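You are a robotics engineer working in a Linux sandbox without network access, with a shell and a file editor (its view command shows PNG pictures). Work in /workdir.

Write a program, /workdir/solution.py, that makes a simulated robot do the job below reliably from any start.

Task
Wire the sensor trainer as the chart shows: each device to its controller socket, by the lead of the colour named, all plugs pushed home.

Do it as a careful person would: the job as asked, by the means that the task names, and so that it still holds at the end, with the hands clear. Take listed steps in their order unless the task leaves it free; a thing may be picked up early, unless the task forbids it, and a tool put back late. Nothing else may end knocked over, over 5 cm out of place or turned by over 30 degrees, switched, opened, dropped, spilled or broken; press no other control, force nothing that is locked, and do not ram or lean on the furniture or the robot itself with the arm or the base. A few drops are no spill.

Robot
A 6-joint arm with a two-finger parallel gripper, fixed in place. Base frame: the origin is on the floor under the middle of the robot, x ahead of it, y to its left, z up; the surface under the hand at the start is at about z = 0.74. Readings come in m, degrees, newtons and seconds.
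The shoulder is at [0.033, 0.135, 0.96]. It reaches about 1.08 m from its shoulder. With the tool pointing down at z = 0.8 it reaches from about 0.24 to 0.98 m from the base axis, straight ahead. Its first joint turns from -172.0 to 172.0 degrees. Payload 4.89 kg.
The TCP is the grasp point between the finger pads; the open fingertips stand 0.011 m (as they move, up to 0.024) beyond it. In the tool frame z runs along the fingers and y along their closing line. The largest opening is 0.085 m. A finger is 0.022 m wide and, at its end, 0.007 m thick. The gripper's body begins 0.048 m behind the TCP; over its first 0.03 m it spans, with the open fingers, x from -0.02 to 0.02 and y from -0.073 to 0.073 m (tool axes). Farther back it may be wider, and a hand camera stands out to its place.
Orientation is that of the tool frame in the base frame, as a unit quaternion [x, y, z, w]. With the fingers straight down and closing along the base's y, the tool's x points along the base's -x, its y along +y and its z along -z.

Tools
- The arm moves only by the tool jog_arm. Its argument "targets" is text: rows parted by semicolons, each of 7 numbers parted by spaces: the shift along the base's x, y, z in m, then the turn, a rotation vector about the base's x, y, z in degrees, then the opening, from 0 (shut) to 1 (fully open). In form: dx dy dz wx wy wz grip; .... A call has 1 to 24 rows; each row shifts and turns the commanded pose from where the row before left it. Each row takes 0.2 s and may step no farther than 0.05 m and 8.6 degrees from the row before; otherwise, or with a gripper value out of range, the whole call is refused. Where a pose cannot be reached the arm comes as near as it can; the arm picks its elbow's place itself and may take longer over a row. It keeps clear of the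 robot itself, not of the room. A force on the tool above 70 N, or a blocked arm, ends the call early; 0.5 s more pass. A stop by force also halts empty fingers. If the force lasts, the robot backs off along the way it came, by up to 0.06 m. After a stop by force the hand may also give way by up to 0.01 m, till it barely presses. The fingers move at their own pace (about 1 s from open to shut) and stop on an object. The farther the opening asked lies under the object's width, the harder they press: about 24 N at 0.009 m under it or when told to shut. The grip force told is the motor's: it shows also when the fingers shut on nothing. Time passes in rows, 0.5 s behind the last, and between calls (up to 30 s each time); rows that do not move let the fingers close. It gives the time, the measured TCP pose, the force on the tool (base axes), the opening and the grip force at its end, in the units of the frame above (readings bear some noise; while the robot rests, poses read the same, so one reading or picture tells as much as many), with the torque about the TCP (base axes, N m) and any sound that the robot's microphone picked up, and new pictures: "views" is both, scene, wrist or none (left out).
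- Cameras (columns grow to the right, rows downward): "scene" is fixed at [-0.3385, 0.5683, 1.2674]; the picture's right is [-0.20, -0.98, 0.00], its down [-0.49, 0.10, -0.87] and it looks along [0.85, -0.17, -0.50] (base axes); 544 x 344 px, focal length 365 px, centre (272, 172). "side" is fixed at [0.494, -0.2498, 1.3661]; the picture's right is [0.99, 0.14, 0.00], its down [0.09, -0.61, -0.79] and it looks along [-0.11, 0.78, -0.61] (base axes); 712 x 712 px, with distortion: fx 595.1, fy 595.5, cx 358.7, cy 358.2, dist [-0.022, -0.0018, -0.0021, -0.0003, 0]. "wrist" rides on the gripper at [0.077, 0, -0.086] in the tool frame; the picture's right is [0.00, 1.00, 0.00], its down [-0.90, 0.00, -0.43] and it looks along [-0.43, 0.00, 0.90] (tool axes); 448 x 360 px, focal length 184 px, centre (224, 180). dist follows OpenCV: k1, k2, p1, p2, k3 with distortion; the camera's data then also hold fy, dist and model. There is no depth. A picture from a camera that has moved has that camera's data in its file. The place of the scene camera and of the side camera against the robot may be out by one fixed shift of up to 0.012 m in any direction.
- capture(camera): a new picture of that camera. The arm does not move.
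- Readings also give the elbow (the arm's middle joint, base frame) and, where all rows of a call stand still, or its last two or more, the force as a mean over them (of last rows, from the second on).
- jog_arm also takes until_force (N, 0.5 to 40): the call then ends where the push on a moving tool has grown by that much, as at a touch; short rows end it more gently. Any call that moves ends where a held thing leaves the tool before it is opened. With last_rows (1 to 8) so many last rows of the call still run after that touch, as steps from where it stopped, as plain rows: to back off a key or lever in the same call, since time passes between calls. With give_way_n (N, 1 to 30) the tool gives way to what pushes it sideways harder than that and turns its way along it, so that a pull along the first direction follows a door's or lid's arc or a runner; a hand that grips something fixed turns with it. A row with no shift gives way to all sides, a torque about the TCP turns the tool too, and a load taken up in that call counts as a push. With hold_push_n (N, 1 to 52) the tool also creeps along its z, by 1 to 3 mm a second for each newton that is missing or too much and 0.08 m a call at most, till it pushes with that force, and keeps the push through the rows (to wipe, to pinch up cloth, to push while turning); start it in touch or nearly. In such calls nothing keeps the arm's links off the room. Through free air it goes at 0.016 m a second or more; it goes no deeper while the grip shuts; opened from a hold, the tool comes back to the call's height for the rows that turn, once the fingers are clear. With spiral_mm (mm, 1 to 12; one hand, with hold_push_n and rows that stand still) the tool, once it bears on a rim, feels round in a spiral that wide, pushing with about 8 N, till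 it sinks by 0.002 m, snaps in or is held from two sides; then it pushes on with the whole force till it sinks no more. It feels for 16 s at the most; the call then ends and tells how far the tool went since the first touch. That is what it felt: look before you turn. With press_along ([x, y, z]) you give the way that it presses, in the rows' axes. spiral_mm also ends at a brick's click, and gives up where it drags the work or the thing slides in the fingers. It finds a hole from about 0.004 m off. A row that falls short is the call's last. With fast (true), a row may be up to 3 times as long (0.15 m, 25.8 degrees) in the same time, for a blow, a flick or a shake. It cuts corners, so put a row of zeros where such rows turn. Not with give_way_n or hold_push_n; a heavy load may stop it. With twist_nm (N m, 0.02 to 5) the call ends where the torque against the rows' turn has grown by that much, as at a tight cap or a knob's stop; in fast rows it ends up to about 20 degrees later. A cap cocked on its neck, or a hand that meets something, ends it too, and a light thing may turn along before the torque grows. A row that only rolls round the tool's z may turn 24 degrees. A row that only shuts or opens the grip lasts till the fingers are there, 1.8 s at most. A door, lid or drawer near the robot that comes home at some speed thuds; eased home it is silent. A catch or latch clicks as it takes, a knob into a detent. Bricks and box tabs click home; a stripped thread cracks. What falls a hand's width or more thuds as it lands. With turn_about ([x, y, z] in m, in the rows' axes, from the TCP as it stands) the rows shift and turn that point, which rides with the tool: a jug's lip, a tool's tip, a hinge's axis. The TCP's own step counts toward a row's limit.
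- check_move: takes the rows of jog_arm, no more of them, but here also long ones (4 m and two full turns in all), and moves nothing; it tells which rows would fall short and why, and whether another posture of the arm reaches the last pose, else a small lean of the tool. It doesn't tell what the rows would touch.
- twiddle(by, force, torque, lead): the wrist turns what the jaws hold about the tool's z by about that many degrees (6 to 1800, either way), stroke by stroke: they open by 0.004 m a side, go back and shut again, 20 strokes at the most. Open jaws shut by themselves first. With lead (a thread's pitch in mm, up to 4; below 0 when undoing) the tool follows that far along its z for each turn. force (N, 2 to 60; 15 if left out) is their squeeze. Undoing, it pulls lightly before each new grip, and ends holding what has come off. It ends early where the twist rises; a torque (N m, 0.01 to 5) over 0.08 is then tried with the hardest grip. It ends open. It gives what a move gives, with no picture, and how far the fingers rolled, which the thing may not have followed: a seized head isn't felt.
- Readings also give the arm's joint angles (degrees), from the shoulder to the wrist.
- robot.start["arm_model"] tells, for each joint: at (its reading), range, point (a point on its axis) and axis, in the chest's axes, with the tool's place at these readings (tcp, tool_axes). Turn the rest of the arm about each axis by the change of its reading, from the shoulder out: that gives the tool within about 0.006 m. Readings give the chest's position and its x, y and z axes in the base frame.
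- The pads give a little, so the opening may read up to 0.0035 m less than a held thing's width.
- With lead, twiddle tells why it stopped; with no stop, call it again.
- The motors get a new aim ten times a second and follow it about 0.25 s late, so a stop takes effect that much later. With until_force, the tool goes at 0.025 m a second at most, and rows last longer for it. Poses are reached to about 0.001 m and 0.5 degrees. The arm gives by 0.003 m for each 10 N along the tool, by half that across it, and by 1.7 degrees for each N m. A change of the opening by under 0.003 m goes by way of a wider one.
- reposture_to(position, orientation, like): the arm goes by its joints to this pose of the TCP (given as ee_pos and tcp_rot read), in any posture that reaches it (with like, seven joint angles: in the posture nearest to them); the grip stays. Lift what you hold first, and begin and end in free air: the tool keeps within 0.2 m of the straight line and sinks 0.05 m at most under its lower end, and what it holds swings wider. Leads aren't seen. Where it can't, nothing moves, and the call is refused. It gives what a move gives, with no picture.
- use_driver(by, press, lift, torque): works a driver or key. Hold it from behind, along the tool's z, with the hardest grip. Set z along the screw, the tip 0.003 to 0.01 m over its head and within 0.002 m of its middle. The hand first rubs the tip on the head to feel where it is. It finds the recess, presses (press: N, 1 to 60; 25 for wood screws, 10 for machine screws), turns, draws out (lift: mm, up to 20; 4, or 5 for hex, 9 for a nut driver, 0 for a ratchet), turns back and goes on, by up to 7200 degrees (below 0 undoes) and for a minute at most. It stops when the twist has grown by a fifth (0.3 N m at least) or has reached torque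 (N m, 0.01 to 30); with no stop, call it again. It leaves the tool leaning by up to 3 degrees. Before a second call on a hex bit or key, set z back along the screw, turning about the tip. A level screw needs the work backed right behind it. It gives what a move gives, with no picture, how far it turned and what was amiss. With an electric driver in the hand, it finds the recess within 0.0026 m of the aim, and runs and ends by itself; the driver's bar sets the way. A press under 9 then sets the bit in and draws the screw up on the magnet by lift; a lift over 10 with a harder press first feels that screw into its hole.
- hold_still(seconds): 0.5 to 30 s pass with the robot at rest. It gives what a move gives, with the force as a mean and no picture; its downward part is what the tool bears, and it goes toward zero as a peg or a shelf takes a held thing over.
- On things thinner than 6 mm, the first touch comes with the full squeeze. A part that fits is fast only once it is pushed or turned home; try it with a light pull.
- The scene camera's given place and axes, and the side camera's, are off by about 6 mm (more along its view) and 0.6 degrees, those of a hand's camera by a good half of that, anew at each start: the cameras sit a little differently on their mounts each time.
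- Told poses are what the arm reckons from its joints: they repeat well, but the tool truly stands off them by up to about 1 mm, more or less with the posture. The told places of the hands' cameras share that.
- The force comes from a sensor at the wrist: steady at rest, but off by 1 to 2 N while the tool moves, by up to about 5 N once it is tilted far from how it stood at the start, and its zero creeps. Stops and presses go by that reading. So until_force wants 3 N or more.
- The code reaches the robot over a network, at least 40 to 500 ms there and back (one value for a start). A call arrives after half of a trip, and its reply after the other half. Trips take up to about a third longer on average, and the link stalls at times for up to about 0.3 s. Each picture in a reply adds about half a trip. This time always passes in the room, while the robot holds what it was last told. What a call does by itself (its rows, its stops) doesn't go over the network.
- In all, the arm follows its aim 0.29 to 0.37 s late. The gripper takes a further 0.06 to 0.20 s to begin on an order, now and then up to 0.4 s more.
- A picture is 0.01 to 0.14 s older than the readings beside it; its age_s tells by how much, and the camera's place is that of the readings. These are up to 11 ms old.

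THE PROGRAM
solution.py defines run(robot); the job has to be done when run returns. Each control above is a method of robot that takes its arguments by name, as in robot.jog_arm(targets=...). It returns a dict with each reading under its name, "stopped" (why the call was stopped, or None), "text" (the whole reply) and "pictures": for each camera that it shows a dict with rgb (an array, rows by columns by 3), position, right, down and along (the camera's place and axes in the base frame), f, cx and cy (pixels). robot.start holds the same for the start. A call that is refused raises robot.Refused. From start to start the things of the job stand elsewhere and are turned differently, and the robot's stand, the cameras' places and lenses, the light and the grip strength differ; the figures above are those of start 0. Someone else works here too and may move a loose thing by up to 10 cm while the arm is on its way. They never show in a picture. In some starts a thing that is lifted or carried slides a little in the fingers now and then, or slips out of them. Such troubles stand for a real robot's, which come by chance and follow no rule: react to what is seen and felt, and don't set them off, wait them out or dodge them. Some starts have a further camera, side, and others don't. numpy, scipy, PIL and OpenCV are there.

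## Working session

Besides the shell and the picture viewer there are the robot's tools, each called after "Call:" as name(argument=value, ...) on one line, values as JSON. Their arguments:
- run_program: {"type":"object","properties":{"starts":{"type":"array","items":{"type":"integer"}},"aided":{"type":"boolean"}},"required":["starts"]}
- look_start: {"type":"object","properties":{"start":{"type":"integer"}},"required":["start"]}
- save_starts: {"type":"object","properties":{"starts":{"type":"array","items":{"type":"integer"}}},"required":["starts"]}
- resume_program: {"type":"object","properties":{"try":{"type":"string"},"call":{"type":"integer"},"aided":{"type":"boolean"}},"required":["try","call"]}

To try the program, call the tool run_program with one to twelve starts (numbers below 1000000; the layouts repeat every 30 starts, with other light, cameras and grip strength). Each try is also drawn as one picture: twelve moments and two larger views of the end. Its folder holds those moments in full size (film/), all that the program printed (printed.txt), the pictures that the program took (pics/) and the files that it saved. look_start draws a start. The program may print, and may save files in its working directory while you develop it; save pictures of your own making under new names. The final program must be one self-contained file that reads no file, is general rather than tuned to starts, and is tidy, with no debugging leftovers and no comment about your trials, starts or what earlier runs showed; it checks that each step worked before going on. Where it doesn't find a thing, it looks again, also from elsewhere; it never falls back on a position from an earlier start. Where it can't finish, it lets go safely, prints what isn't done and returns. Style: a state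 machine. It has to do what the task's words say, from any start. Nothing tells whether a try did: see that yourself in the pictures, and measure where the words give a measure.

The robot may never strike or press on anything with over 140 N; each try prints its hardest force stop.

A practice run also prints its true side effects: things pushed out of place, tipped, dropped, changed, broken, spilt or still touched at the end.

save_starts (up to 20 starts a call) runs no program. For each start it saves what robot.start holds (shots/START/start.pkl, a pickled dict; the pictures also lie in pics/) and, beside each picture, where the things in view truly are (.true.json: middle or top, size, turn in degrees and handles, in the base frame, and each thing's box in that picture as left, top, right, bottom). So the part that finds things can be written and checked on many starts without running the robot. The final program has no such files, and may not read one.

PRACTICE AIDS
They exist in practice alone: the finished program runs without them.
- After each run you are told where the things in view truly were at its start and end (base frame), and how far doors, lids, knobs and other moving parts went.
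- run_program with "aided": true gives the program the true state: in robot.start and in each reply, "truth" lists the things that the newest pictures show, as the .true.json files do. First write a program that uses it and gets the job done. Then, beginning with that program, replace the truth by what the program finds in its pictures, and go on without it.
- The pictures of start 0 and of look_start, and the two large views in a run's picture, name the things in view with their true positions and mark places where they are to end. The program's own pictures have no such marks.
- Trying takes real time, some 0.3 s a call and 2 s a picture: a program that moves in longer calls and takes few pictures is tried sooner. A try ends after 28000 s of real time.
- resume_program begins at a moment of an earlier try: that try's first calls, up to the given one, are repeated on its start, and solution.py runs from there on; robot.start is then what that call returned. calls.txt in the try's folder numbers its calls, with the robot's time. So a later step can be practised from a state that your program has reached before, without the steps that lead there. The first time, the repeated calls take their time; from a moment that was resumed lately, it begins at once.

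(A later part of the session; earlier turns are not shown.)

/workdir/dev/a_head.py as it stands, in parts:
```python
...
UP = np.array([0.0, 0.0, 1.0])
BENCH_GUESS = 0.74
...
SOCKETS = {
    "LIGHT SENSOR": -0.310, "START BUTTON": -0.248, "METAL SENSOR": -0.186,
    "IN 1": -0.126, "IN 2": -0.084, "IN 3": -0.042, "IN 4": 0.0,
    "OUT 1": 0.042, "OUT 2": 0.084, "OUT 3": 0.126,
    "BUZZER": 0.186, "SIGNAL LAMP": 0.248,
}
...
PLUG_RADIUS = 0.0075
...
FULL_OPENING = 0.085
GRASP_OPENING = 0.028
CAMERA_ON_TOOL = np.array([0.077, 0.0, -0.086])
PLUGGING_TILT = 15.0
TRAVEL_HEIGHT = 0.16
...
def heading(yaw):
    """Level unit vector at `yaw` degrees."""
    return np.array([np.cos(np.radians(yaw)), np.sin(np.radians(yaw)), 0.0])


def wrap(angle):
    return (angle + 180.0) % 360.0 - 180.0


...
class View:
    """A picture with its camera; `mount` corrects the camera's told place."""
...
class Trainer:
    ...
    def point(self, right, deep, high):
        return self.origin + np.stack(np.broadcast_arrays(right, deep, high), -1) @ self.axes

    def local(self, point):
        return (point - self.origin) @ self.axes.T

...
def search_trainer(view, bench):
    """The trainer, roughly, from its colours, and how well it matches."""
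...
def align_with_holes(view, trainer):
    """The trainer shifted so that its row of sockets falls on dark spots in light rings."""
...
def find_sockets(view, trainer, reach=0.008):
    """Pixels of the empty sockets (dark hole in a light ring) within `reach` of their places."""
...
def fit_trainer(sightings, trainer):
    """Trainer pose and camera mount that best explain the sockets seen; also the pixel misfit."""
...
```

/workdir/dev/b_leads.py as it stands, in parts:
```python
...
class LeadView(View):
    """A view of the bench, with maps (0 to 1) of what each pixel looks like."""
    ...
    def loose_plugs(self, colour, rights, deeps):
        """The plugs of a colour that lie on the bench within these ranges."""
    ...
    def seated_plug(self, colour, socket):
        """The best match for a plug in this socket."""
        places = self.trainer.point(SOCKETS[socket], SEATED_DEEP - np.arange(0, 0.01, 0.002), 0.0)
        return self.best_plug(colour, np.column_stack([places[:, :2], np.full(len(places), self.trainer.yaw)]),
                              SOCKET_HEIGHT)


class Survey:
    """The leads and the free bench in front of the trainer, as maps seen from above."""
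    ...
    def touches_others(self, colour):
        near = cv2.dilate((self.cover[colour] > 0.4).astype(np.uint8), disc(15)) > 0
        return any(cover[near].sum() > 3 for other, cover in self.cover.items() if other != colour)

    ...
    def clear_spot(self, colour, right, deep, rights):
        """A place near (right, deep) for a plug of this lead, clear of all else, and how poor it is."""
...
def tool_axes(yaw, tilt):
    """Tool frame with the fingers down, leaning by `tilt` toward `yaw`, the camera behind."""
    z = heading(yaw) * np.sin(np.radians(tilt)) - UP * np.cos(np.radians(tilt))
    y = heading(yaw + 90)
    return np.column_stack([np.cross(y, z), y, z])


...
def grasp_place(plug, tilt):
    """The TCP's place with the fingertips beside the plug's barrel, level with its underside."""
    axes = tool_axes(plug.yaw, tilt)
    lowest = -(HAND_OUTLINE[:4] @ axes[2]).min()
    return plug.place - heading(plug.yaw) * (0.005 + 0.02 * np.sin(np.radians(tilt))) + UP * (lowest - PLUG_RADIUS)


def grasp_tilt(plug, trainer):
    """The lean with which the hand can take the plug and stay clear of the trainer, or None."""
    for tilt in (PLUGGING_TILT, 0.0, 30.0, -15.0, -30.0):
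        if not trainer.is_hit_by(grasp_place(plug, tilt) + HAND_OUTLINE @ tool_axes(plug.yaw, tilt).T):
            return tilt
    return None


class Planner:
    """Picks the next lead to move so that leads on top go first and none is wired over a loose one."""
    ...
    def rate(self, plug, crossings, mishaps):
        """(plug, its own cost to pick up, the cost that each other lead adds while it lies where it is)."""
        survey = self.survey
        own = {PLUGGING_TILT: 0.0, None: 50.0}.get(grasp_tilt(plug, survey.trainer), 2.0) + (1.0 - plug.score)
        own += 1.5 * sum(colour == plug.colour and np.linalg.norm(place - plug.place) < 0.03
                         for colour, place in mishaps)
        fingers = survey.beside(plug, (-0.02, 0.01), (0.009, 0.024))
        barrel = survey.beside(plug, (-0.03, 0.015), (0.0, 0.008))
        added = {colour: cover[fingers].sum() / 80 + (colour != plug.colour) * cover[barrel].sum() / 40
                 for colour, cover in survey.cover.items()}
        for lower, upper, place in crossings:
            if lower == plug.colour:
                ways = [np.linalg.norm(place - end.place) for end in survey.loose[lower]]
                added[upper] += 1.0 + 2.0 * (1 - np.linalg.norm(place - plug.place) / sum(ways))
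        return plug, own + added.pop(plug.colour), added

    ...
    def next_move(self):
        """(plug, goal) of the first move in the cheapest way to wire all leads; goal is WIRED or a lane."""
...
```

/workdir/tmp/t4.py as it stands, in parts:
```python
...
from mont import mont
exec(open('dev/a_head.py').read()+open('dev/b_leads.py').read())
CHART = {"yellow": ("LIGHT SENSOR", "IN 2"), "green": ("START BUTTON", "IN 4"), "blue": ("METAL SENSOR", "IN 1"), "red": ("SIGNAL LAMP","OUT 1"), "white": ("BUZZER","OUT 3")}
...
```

View /workdir/tmp/a.png

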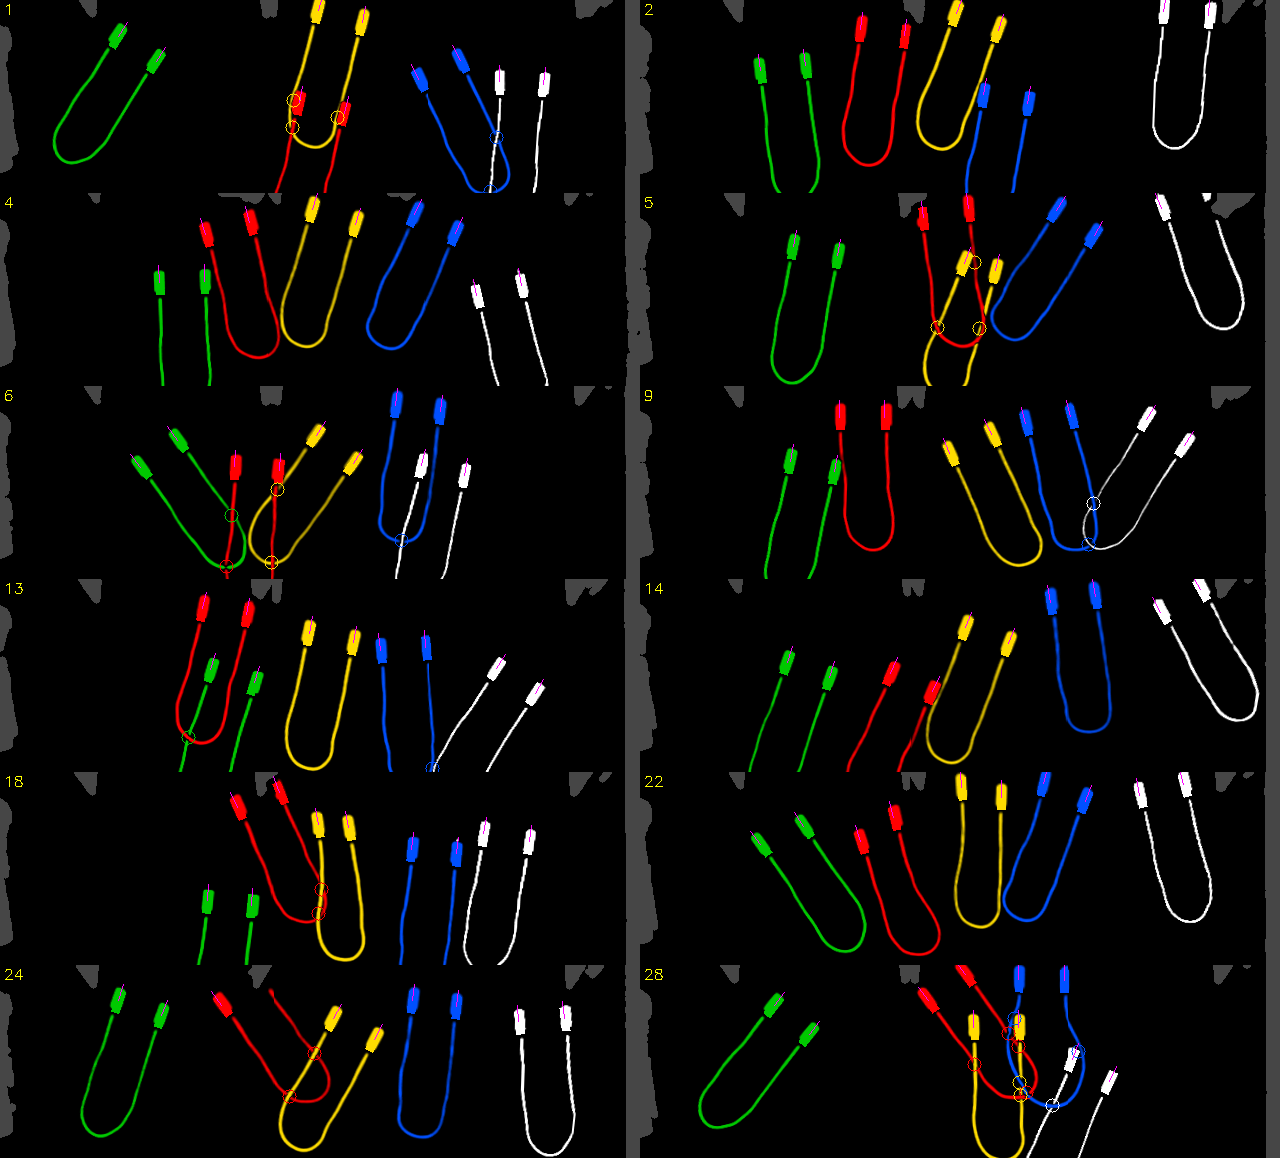

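```bash
cd /workdir; python3 - <<'E'
s=open('dev/b_leads.py').read()
s=s.replace("for tilt in (PLUGGING_TILT, 0.0, 30.0, -15.0, -30.0):","for tilt in (PLUGGING_TILT, 30.0, 0.0, -15.0, -30.0):")
s=s.replace("""        own = {PLUGGING_TILT: 0.0, None: 50.0}.get(grasp_tilt(plug, survey.trainer), 2.0) + (1.0 - plug.score)
""","""        own = {PLUGGING_TILT: 0.0, 30.0: 0.5, None: 50.0}.get(grasp_tilt(plug, survey.trainer), 2.0)
        own += 1.0 - plug.score
""")
open('dev/b_leads.py','w').write(s)
E
cat > dev/c_chart.py <<'E'


def read_chart_from(view, trainer):
    return {"yellow": ("LIGHT SENSOR", "IN 2"), "green": ("START BUTTON", "IN 4"), "blue": ("METAL SENSOR", "IN 1"), "red": ("SIGNAL LAMP","OUT 1"), "white": ("BUZZER","OUT 3")}
E
cat > dev/d_job.py <<'E'


# ---------------------------------------------------------------- moving the arm

class Arm:
    """Moves the hand through poses and keeps track of the commanded one."""

    def __init__(self, robot):
        self.robot = robot
        self.reading = robot.start
        self.opening = min(self.reading["width"], FULL_OPENING)
        self.place, self.axes = self.tcp, self.measured_axes
        self.sounds = ""

    @property
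    def tcp(self):
        return np.array(self.reading["ee_pos"])

    @property
    def measured_axes(self):
        return Rotation.from_quat(self.reading["tcp_rot"]).as_matrix()

    @property
    def force(self):
        return np.array(self.reading.get("mean force") or self.reading["ft_force"])

    @property
    def width(self):
        return self.reading["width"]

    @property
    def holds_plug(self):
        return self.opening == 0 and self.width > 0.011

    @property
    def angles(self):
        """Commanded yaw and tilt."""
        yaw = np.degrees(np.arctan2(-self.axes[0, 1], self.axes[1, 1]))
        return yaw, np.degrees(np.arctan2(self.axes[:, 2] @ heading(yaw), -self.axes[2, 2]))

    def path(self, poses, step):
        """Places and axes at short steps through the poses, each a place or (place, yaw, tilt)."""
        place, (yaw, tilt) = self.place, self.angles
        path = []
        for pose in poses:
            goal, goal_yaw, goal_tilt = pose if isinstance(pose, tuple) else (pose, yaw, tilt)
            outward = np.degrees(np.arctan2(*(place + goal)[1::-1]))
            turn = np.array([wrap(goal_yaw - outward) - wrap(yaw - outward), goal_tilt - tilt])
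            parts = int(max(np.linalg.norm(goal - place) / step, np.linalg.norm(turn) / 8.0)) + 1
            for part in np.arange(1, parts + 1) / parts:
                path.append((place + part * (goal - place), tool_axes(*((yaw, tilt) + part * turn))))
            place, yaw, tilt = goal, goal_yaw, goal_tilt
        return path

    def move(self, *poses, opening=None, step=0.045, rest=0, look=False, **options):
        """Go through the poses, then stand still for `rest` rows. True if nothing stopped the arm."""
        if opening is not None:
            self.opening = opening
        path = self.path(poses, step)
        path += [path[-1] if path else (self.place, self.axes)] * rest
        while path:
            rows = []
            for place, axes in path[:24]:
                turn = Rotation.from_matrix(axes @ self.axes.T).as_rotvec(degrees=True)
                rows.append(" ".join(f"{v:.6f}" for v in (*(place - self.place), *turn, self.opening / FULL_OPENING)))
                self.place, self.axes = place, axes
            path = path[24:]
            if look and not path:
                options["views"] = "wrist"
            self.reading = self.robot.jog_arm(targets=";".join(rows), **options)
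            self.sounds += str(self.reading.get("heard", ""))
            if self.reading["stopped"] or "hold_push_n" in options:
                self.place = self.tcp
                if Rotation.from_matrix(self.axes @ self.measured_axes.T).magnitude() > 0.015:
                    self.axes = self.measured_axes
            if self.reading["stopped"]:
                return False
        return True

    def picture(self, *poses):
        """A picture from the hand's camera at the end of the poses."""
        self.move(*poses, rest=1, look=True)
        return (self.reading["pictures"] or self.robot.capture(camera="wrist")["pictures"])["wrist"]


# ---------------------------------------------------------------- the job

@dataclass
class Errand:
    """What is to be done with one plug."""
    plug: Plug
    rest_spot: tuple            # (right, deep) where it is laid down if it goes into no socket
    socket: str = None          # the socket that it goes into
    mate_spot: tuple = None     # where the lead's other plug is to lie, if the whole lead is lifted
    tilt: float = PLUGGING_TILT
    drop: float = 0.0           # from the TCP down to the plug's axis while it is held


class Job:
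    """The state machine. Each state is a method that returns the next one, or None at the end."""

    MOST_ERRANDS = 50

    def __init__(self, robot):
        self.robot = robot
        self.arm = Arm(robot)
        self.trainer = self.survey = self.errand = None
        self.mount = np.zeros(6)
        self.chart = {}             # colour: its two sockets
        self.seated = {}            # socket: colour
        self.unsure = set()         # sockets whose plugs may not be quite home
        self.mishaps = []           # (colour, place) of each plug that gave trouble
        self.times_parked = Counter()
        self.tries = Counter()

    def run(self):
        state = self.find_trainer
        while state is not None:
            try:
                state = state()
            except self.robot.Refused as refusal:
                print("Refused:", refusal)
                self.arm.place, self.arm.axes = self.arm.tcp, self.arm.measured_axes
                state = None if state == self.give_up else self.give_up

    def again(self, what, limit):
        """Counts one more try at something; False once the limit is used up."""
        self.tries[what] += 1
        return self.tries[what] <= limit

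    def camera_pose(self, right, deep, high, turn=0.0, tilt=0.0):
        """The hand's pose that puts its camera at this place."""
        yaw = self.trainer.yaw + turn
        return self.trainer.point(right, deep, high) - tool_axes(yaw, tilt) @ CAMERA_ON_TOOL, yaw, tilt

    def lead_view(self, *poses):
        return LeadView(self.arm.picture(*poses), self.mount, self.trainer)

    def raised(self, place, high=TRAVEL_HEIGHT):
        """The place, lifted to at least this height above the bench."""
        return place + UP * max(self.trainer.bench + high - place[2], 0.0)

    def let_go(self):
        self.arm.move(opening=GRASP_OPENING, rest=1)
        self.arm.move(self.arm.place + UP * 0.04, self.raised(self.arm.place))

    def mishap(self, what):
        print(f"The {self.errand.plug.colour} plug {what}.")
        self.mishaps.append((self.errand.plug.colour, self.errand.plug.place))

    def interrupted(self):
        """The next state after a move with a plug in hand has been stopped."""
        self.arm.move(rest=3)
        if self.arm.holds_plug:
            self.mishap("met resistance on its way")
            self.unsure.add(None)
            return self.set_down
        print(f"The {self.errand.plug.colour} plug slipped out of the fingers.")
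        self.let_go()
        return self.look_over_bench

    # States

    def find_trainer(self):
        """A rough place from the fixed camera, or failing that from a look around with the hand's camera."""
        first = not self.tries["find trainer"]
        if not self.again("find trainer", 4):
            return self.give_up
        start = self.robot.start
        self.arm.move(self.arm.place + UP * max(start["ee_pos"][2] - self.arm.place[2], 0.0))
        picture = (start if first else self.robot.capture(camera="scene"))["pictures"]["scene"]
        self.trainer, score = search_trainer(View(picture), BENCH_GUESS)
        if score < 0.5 or not first:
            for yaw in (-50.0, 0.0, 50.0):
                place = heading(yaw) * 0.45 + UP * start["ee_pos"][2]
                trainer, match = search_trainer(View(self.arm.picture((place, yaw, 25.0))), BENCH_GUESS)
                if match > score:
                    self.trainer, score = trainer, match
        return self.measure_trainer if score > 0.45 else self.find_trainer

    def measure_trainer(self):
        """The exact place, and the hand camera's mount, from the sockets seen from four sides."""
        back = 0.03 * (self.tries["find trainer"] - 1)
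        picture = self.arm.picture(self.camera_pose(-0.03, -0.23 - back, 0.27 + back, tilt=30))
        trainer = align_with_holes(View(picture), search_trainer(View(picture), BENCH_GUESS)[0])
        sightings = [(picture, find_sockets(View(picture), trainer))]
        if len(sightings[0][1]) < 7:
            return self.find_trainer
        self.trainer, self.mount, misfit = fit_trainer(sightings, trainer)
        for pose in ((-0.16, -0.14, 0.17, -30, 30), (0.10, -0.14, 0.17, 30, 30), (0.0, -0.12, 0.24, 0, 0)):
            picture = self.arm.picture(self.camera_pose(*pose))
            found = find_sockets(View(picture, self.mount), self.trainer)
            if found:
                sightings.append((picture, found))
                self.trainer, self.mount, misfit = fit_trainer(sightings, self.trainer)
        if sum(len(found) for _, found in sightings) < 20 or misfit > 0.5:
            return self.find_trainer
        return self.read_chart

    def read_chart(self):
        self.chart = read_chart_from(View(self.arm.picture(self.camera_pose(0, -0.13, 0.25, 0, 55)), self.mount), self.trainer)
        return self.look_over_bench

    def look_over_bench(self):
        if "pop" in self.arm.sounds or self.unsure:
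            return self.inspect_sockets
        if len(self.seated) == 2 * len(self.chart):
            return self.inspect_sockets
        shift = (0.0, 0.05, -0.05, 0.09)[self.tries["missing plug"] % 4]
        rights = [-0.33 + shift, -0.06 + shift, 0.21 + shift]
        if self.trainer.local(self.arm.place)[0] > rights[1]:
            rights.reverse()
        self.arm.opening = GRASP_OPENING
        views = [self.lead_view(self.camera_pose(right, -0.165 - abs(shift) / 2, 0.32 + abs(shift) / 2, tilt=-5))
                 for right in rights]
        self.survey = Survey(views, self.trainer, self.seated)
        return self.choose_errand

    def choose_errand(self):
        """Finish a lead that is half wired; else lift the lead that the planner names."""
        survey = self.survey
        if not self.again("errand", self.MOST_ERRANDS):
            return self.give_up
        for colour, sockets in self.chart.items():
            empty = [name for name in sockets if name not in self.seated]
            if len(empty) == 1 and survey.loose[colour] and grasp_tilt(survey.loose[colour][0], self.trainer) is not None:
                self.errand = Errand(survey.loose[colour][0], self.spot_by(colour, empty[0])[0], empty[0])
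                return self.pick_up
        planner = Planner(survey, self.chart, self.seated, self.mishaps, self.times_parked)
        if not planner.leads:
            return self.look_over_bench if self.again("missing plug", 6) else self.give_up
        plug, goal = planner.next_move()
        if goal == Planner.WIRED:
            near, far = sorted(self.chart[plug.colour], key=lambda name: self.spot_by(plug.colour, name)[1])
            self.errand = Errand(plug, self.spot_by(plug.colour, far)[0], far, self.spot_by(plug.colour, near)[0])
        else:
            self.times_parked[plug.colour] += 1
            side = 1.0 if goal < 0 else -1.0
            spots = [survey.clear_spot(plug.colour, goal + way * 0.03, -0.07,
                                       sorted((goal + way * 0.02, goal + way * 0.05)))[0] for way in (-side, side)]
            self.errand = Errand(plug, spots[0], None, spots[1])
        print(f"Lifting the {plug.colour} lead to", self.errand.socket or "lay it aside")
        return self.pick_up

    def spot_by(self, colour, socket):
        """A clear spot in front of one of a lead's sockets, on its own side of the other, and how poor it is."""
        own, other = (SOCKETS[name] for name in sorted(self.chart[colour], key=lambda name: name != socket))
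        side = np.sign(own - other)
        return self.survey.clear_spot(colour, own, -0.10, sorted((other + side * 0.05, other + side * 0.28)))

    def pick_up(self):
        """Look at the plug from close by, feel for the bench beside it and close the fingers on it."""
        arm, errand, plug = self.arm, self.errand, self.errand.plug
        errand.tilt = grasp_tilt(plug, self.trainer)
        for _ in range(3):
            if errand.tilt is None:
                break
            above = grasp_place(plug, errand.tilt) + UP * 0.055
            poses = [above] if np.linalg.norm(above - arm.place) < 0.04 else [self.raised(above), above]
            view = self.lead_view(*((place, plug.yaw, errand.tilt) for place in poses))
            right, deep, _ = self.trainer.local(plug.place)
            found = view.loose_plugs(plug.colour, (right - 0.03, right + 0.03), (deep - 0.03, min(deep + 0.03, -0.008)))
            if not found:
                break
            seen = max(found, key=lambda other: other.score - 8 * np.linalg.norm(other.place - plug.place))
            steady = np.linalg.norm(seen.place - plug.place) < 0.008 and abs(wrap(seen.yaw - plug.yaw)) < 15
            plug, errand.tilt = seen, grasp_tilt(seen, self.trainer)
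            if steady and errand.tilt is not None:
                errand.plug = plug
                return self.grip
        self.mishap("is not where it seemed to be, or out of reach")
        arm.move(self.raised(arm.place))
        return self.look_over_bench

    def grip(self):
        arm, errand = self.arm, self.errand
        low = grasp_place(errand.plug, errand.tilt)
        arm.move((low + UP * 0.03, errand.plug.yaw, errand.tilt), step=0.015)
        if arm.move(low + UP * 0.008, step=0.005, until_force=5):
            arm.move(low - UP * 0.005, step=0.002, until_force=4)
        too_high = arm.tcp[2] - low[2]
        if too_high < 0.0065:
            for lift in (0.0012, 0.003):
                arm.move(arm.place + UP * lift, opening=GRASP_OPENING)
                arm.move(opening=0.0, rest=1, look=True)
                if arm.width < 0.0163 or too_high > 0.002:
                    break
        if not (arm.holds_plug and arm.width < 0.0163):
            self.mishap("could not be gripped")
            self.let_go()
            return self.look_over_bench
        errand.drop = arm.tcp[2] - self.trainer.bench - PLUG_RADIUS
        if errand.tilt < PLUGGING_TILT:
            errand.socket = None
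        return self.lift_lead if errand.mate_spot else self.carry

    def lift_lead(self):
        """Raise the plug until the whole lead hangs free."""
        arm, trainer, plug = self.arm, self.trainer, self.errand.plug
        middle = self.survey.middle(plug.colour)
        mate = max(self.survey.loose[plug.colour], key=lambda other: np.linalg.norm(other.place - plug.place))
        (right, deep, _), (mate_right, mate_deep, _) = trainer.local(np.array([middle, mate.place]))
        guard = {"until_force": 5} if self.seated and self.survey.touches_others(plug.colour) else {}
        free = arm.move(arm.place + UP * 0.07,
                        (trainer.point(right, np.clip(deep + 0.04, -0.2, -0.08), 0.25), trainer.yaw, 30.0),
                        (trainer.point(mate_right, np.clip(mate_deep, -0.17, -0.1), 0.53), trainer.yaw, 50.0),
                        step=0.025, **guard)
        return self.lay_mate if free and arm.holds_plug else self.interrupted

    def lay_mate(self):
        """Lower the hanging plug onto its spot and tip it over so that it points at the trainer."""
        arm, trainer, errand = self.arm, self.trainer, self.errand
        right, deep = errand.mate_spot
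        goal = SOCKETS[errand.socket] if errand.socket else errand.rest_spot[0]
        laid = (arm.move(trainer.point(right, deep + 0.04, 0.53), step=0.03, rest=10)
                and arm.move(trainer.point(right, deep + 0.06, 0.46),
                             (trainer.point(right, deep + 0.01, 0.41), trainer.yaw, 45.0),
                             (trainer.point(right, deep - 0.05, 0.33), trainer.yaw, 35.0),
                             (trainer.point((2 * right + goal) / 3, deep - 0.04, 0.22), trainer.yaw, 25.0),
                             (trainer.point(goal, -0.10, 0.12), trainer.yaw, errand.tilt), step=0.015))
        if not (laid and arm.holds_plug):
            return self.interrupted
        return self.plug_in if errand.socket else self.set_down

    def carry(self):
        """Take a plug, whose mate is in its socket, to the front of its own."""
        arm, trainer, errand = self.arm, self.trainer, self.errand
        goal = SOCKETS[errand.socket] if errand.socket else errand.rest_spot[0]
        right, deep, _ = trainer.local(arm.place)
        free = arm.move(arm.place + UP * 0.03, trainer.point(right, min(deep, -0.08), 0.09),
                        (trainer.point(goal, -0.08, 0.11), trainer.yaw, errand.tilt), step=0.005, until_force=5)
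        if not (free and arm.holds_plug):
            return self.interrupted
        return self.plug_in if errand.socket else self.set_down

    def plug_in(self):
        """Touch the socket with the pin, feel for the hole and push until it snaps."""
        arm, trainer, errand = self.arm, self.trainer, self.errand
        mouth = trainer.socket(errand.socket) + UP * errand.drop
        if not (arm.move(mouth - trainer.inward * 0.06 + UP * 0.01, mouth - trainer.inward * 0.045,
                         step=0.015, rest=2, look=True) and arm.holds_plug):
            return self.interrupted
        unloaded = arm.force
        arm.move(mouth - trainer.inward * 0.012, step=0.002, until_force=5)
        if self.push_home(errand.socket, unloaded, spiral_mm=8):
            self.seated[errand.socket] = errand.plug.colour
            print(f"The {errand.plug.colour} plug is in {errand.socket}.")
            self.let_go()
            return self.look_over_bench
        arm.move(arm.place - trainer.inward * 0.03, step=0.005)
        if not arm.holds_plug:
            return self.interrupted
        self.mishap("did not go in")
        return self.set_down

    def push_home(self, socket, unloaded, **search):
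        """Push the held plug in; True if it then withstands a light pull."""
        arm, inward = self.arm, self.trainer.inward
        arm.move(rest=3, hold_push_n=16, press_along=inward.tolist(), **search)
        snapped = "snap" in str(arm.reading.get("heard"))
        arm.move(arm.place - inward * 0.0016, rest=3)
        holds = arm.holds_plug and (arm.force - unloaded) @ inward > 1.5
        if holds:
            arm.move(arm.place + inward * 0.004, rest=1)
            if not snapped:
                self.unsure.add(socket)
        return holds

    def set_down(self):
        """Lay the held plug on its clear spot, pointing at the trainer."""
        arm, trainer, errand = self.arm, self.trainer, self.errand
        low = trainer.point(errand.rest_spot[0], errand.rest_spot[1] - 0.01, PLUG_RADIUS + errand.drop)
        arm.move((self.raised(low, 0.10), trainer.yaw, errand.tilt), low + UP * 0.03, step=0.015)
        if arm.holds_plug:
            arm.move(low - UP * 0.003, step=0.004, until_force=4)
        self.let_go()
        return self.look_over_bench

    def inspect_sockets(self):
        """Check by eye that the plugs are still in their sockets, and how far out they stand."""
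        views = [self.lead_view(self.camera_pose(right, -0.09, 0.22, tilt=5)) for right in (0.17, -0.05, -0.25)]
        for socket, colour in list(self.seated.items()):
            view = min(views, key=lambda view: np.linalg.norm(view.position - self.trainer.socket(socket)))
            plug = view.seated_plug(colour, socket)
            print("   ", socket, colour, round(float(plug.score), 2), (self.trainer.local(plug.place) - [SOCKETS[socket], 0, 0]).round(4), round(wrap(plug.yaw - self.trainer.yaw)))
            if plug.score < 0.3:
                del self.seated[socket]
        self.arm.sounds = ""
        self.unsure.clear()
        return self.finish if len(self.seated) == 2 * len(self.chart) else self.look_over_bench

    def finish(self):
        self.arm.move(self.raised(self.arm.place - self.trainer.inward * 0.1, 0.25))
        print("All leads are wired as the chart shows.")
        return None

    def give_up(self):
        if self.arm.holds_plug:
            self.set_down()
        self.arm.move(self.arm.place + UP * 0.05, opening=GRASP_OPENING)
        missing = [f"{colour} into {name}" for colour, names in self.chart.items() for name in names
                   if name not in self.seated]
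        print("Not done:", ", ".join(missing) if self.chart else "the trainer or its chart was not made out")
        return None


def run(robot):
    Job(robot).run()
E
cat > dev/logtail.py <<'E'


class _Logged:
    def __init__(self, robot):
        self._r = robot; self.start = robot.start; self.Refused = robot.Refused; self.log = [("start", {}, robot.start)]; self.job = None; self.notes = []
    def __getattr__(self, name):
        import time, sys
        f = getattr(self._r, name)
        def g(**k):
            fr = sys._getframe(1); st = []
            while fr:
                if isinstance(fr.f_locals.get("self"), Job) and fr.f_code.co_name[0] != "<": st.append(fr.f_code.co_name)
                fr = fr.f_back
            st = st[-2] if len(st) > 1 else "?"
            t = time.time(); r = f(**k); r["state"] = st; self.log.append((name, k, r))
            tr = self.job.trainer
            if "ee_pos" in r:
                p = tr.local(np.array(r["ee_pos"])); F = tr.axes @ (r.get("mean force") or r["ft_force"]); h = ""
                e = self.job.errand
                if "truth" in r and e is not None and st in ("grip", "plug_in", "lay_mate", "lift_lead", "carry", "set_down"):
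                    h = " ".join("(%d %d %d y%d t%d)" % (*np.round(1000 * tr.local(np.array(x["centre"]))), wrap(x["yaw"] + 90 - tr.yaw), x["tilt"]) for x in r["truth"] if x["name"] == e.plug.colour + " plug")
                print("   #%d %s t=%.0f (%.1f %.1f %.1f) F(%.1f %.1f %.1f) w%.1f" % (len(self.log) - 1, st, r["t"], *(p * 1000), *F, r["width"] * 1000), "".join(a[0] for a in k if a != "targets"), (r["stopped"] or "")[8:70], r.get("heard", ""), h)
            else:
                print("   #%d %s" % (len(self.log) - 1, name))
            return r
        return g


def run(robot):
    import pickle, sys, traceback, time
    L = _Logged(robot)
    out = sys.stdout; t0 = time.time()
    sys.stdout = open("trace.txt", "w", buffering=1)
    try:
        L.job = job = Job(L)
        choose = job.choose_errand
        def noted():
            nxt = choose(); e = job.errand; tr = job.trainer
            L.notes.append((len(L.log) - 1, dict(job.seated)))
            if e is not None:
                print("   errand", e.plug.colour, tr.local(e.plug.place)[:2].round(3), round(wrap(e.plug.yaw - tr.yaw)), "score %.2f" % e.plug.score, e.socket, "rest", np.round(e.rest_spot, 3), "mate", e.mate_spot and np.round(e.mate_spot, 3), "seen", "".join(c[0] * len(p) for c, p in job.survey.loose.items()))
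            return nxt
        job.choose_errand = noted
        job.run()
    except Exception:
        traceback.print_exc(file=sys.stdout); raise
    finally:
        sys.stdout.close(); sys.stdout = out
        tr = L.job.trainer
        pickle.dump(L.log, open("log.pkl", "wb"))
        pickle.dump(((*tr.origin[:2], tr.yaw, tr.bench), L.job.mount, L.notes), open("cal.pkl", "wb"))
        print("real %d s;" % (time.time() - t0), open("trace.txt").read().splitlines()[-1][:200])
E
cat > dev/build.sh <<'E'
#!/bin/bash
cd /workdir
cat dev/a_head.py dev/b_leads.py dev/c_chart.py dev/d_job.py > dev/clean.py
if [ "$1" = clean ]; then cp dev/clean.py solution.py; else cat dev/clean.py dev/logtail.py > solution.py; fi
python3 -c "import ast;ast.parse(open('solution.py').read())" && python3 -m pyflakes solution.py 2>/dev/null; wc -l solution.py
E
chmod +x dev/build.sh; dev/build.sh
```

```text
1053 solution.py
```

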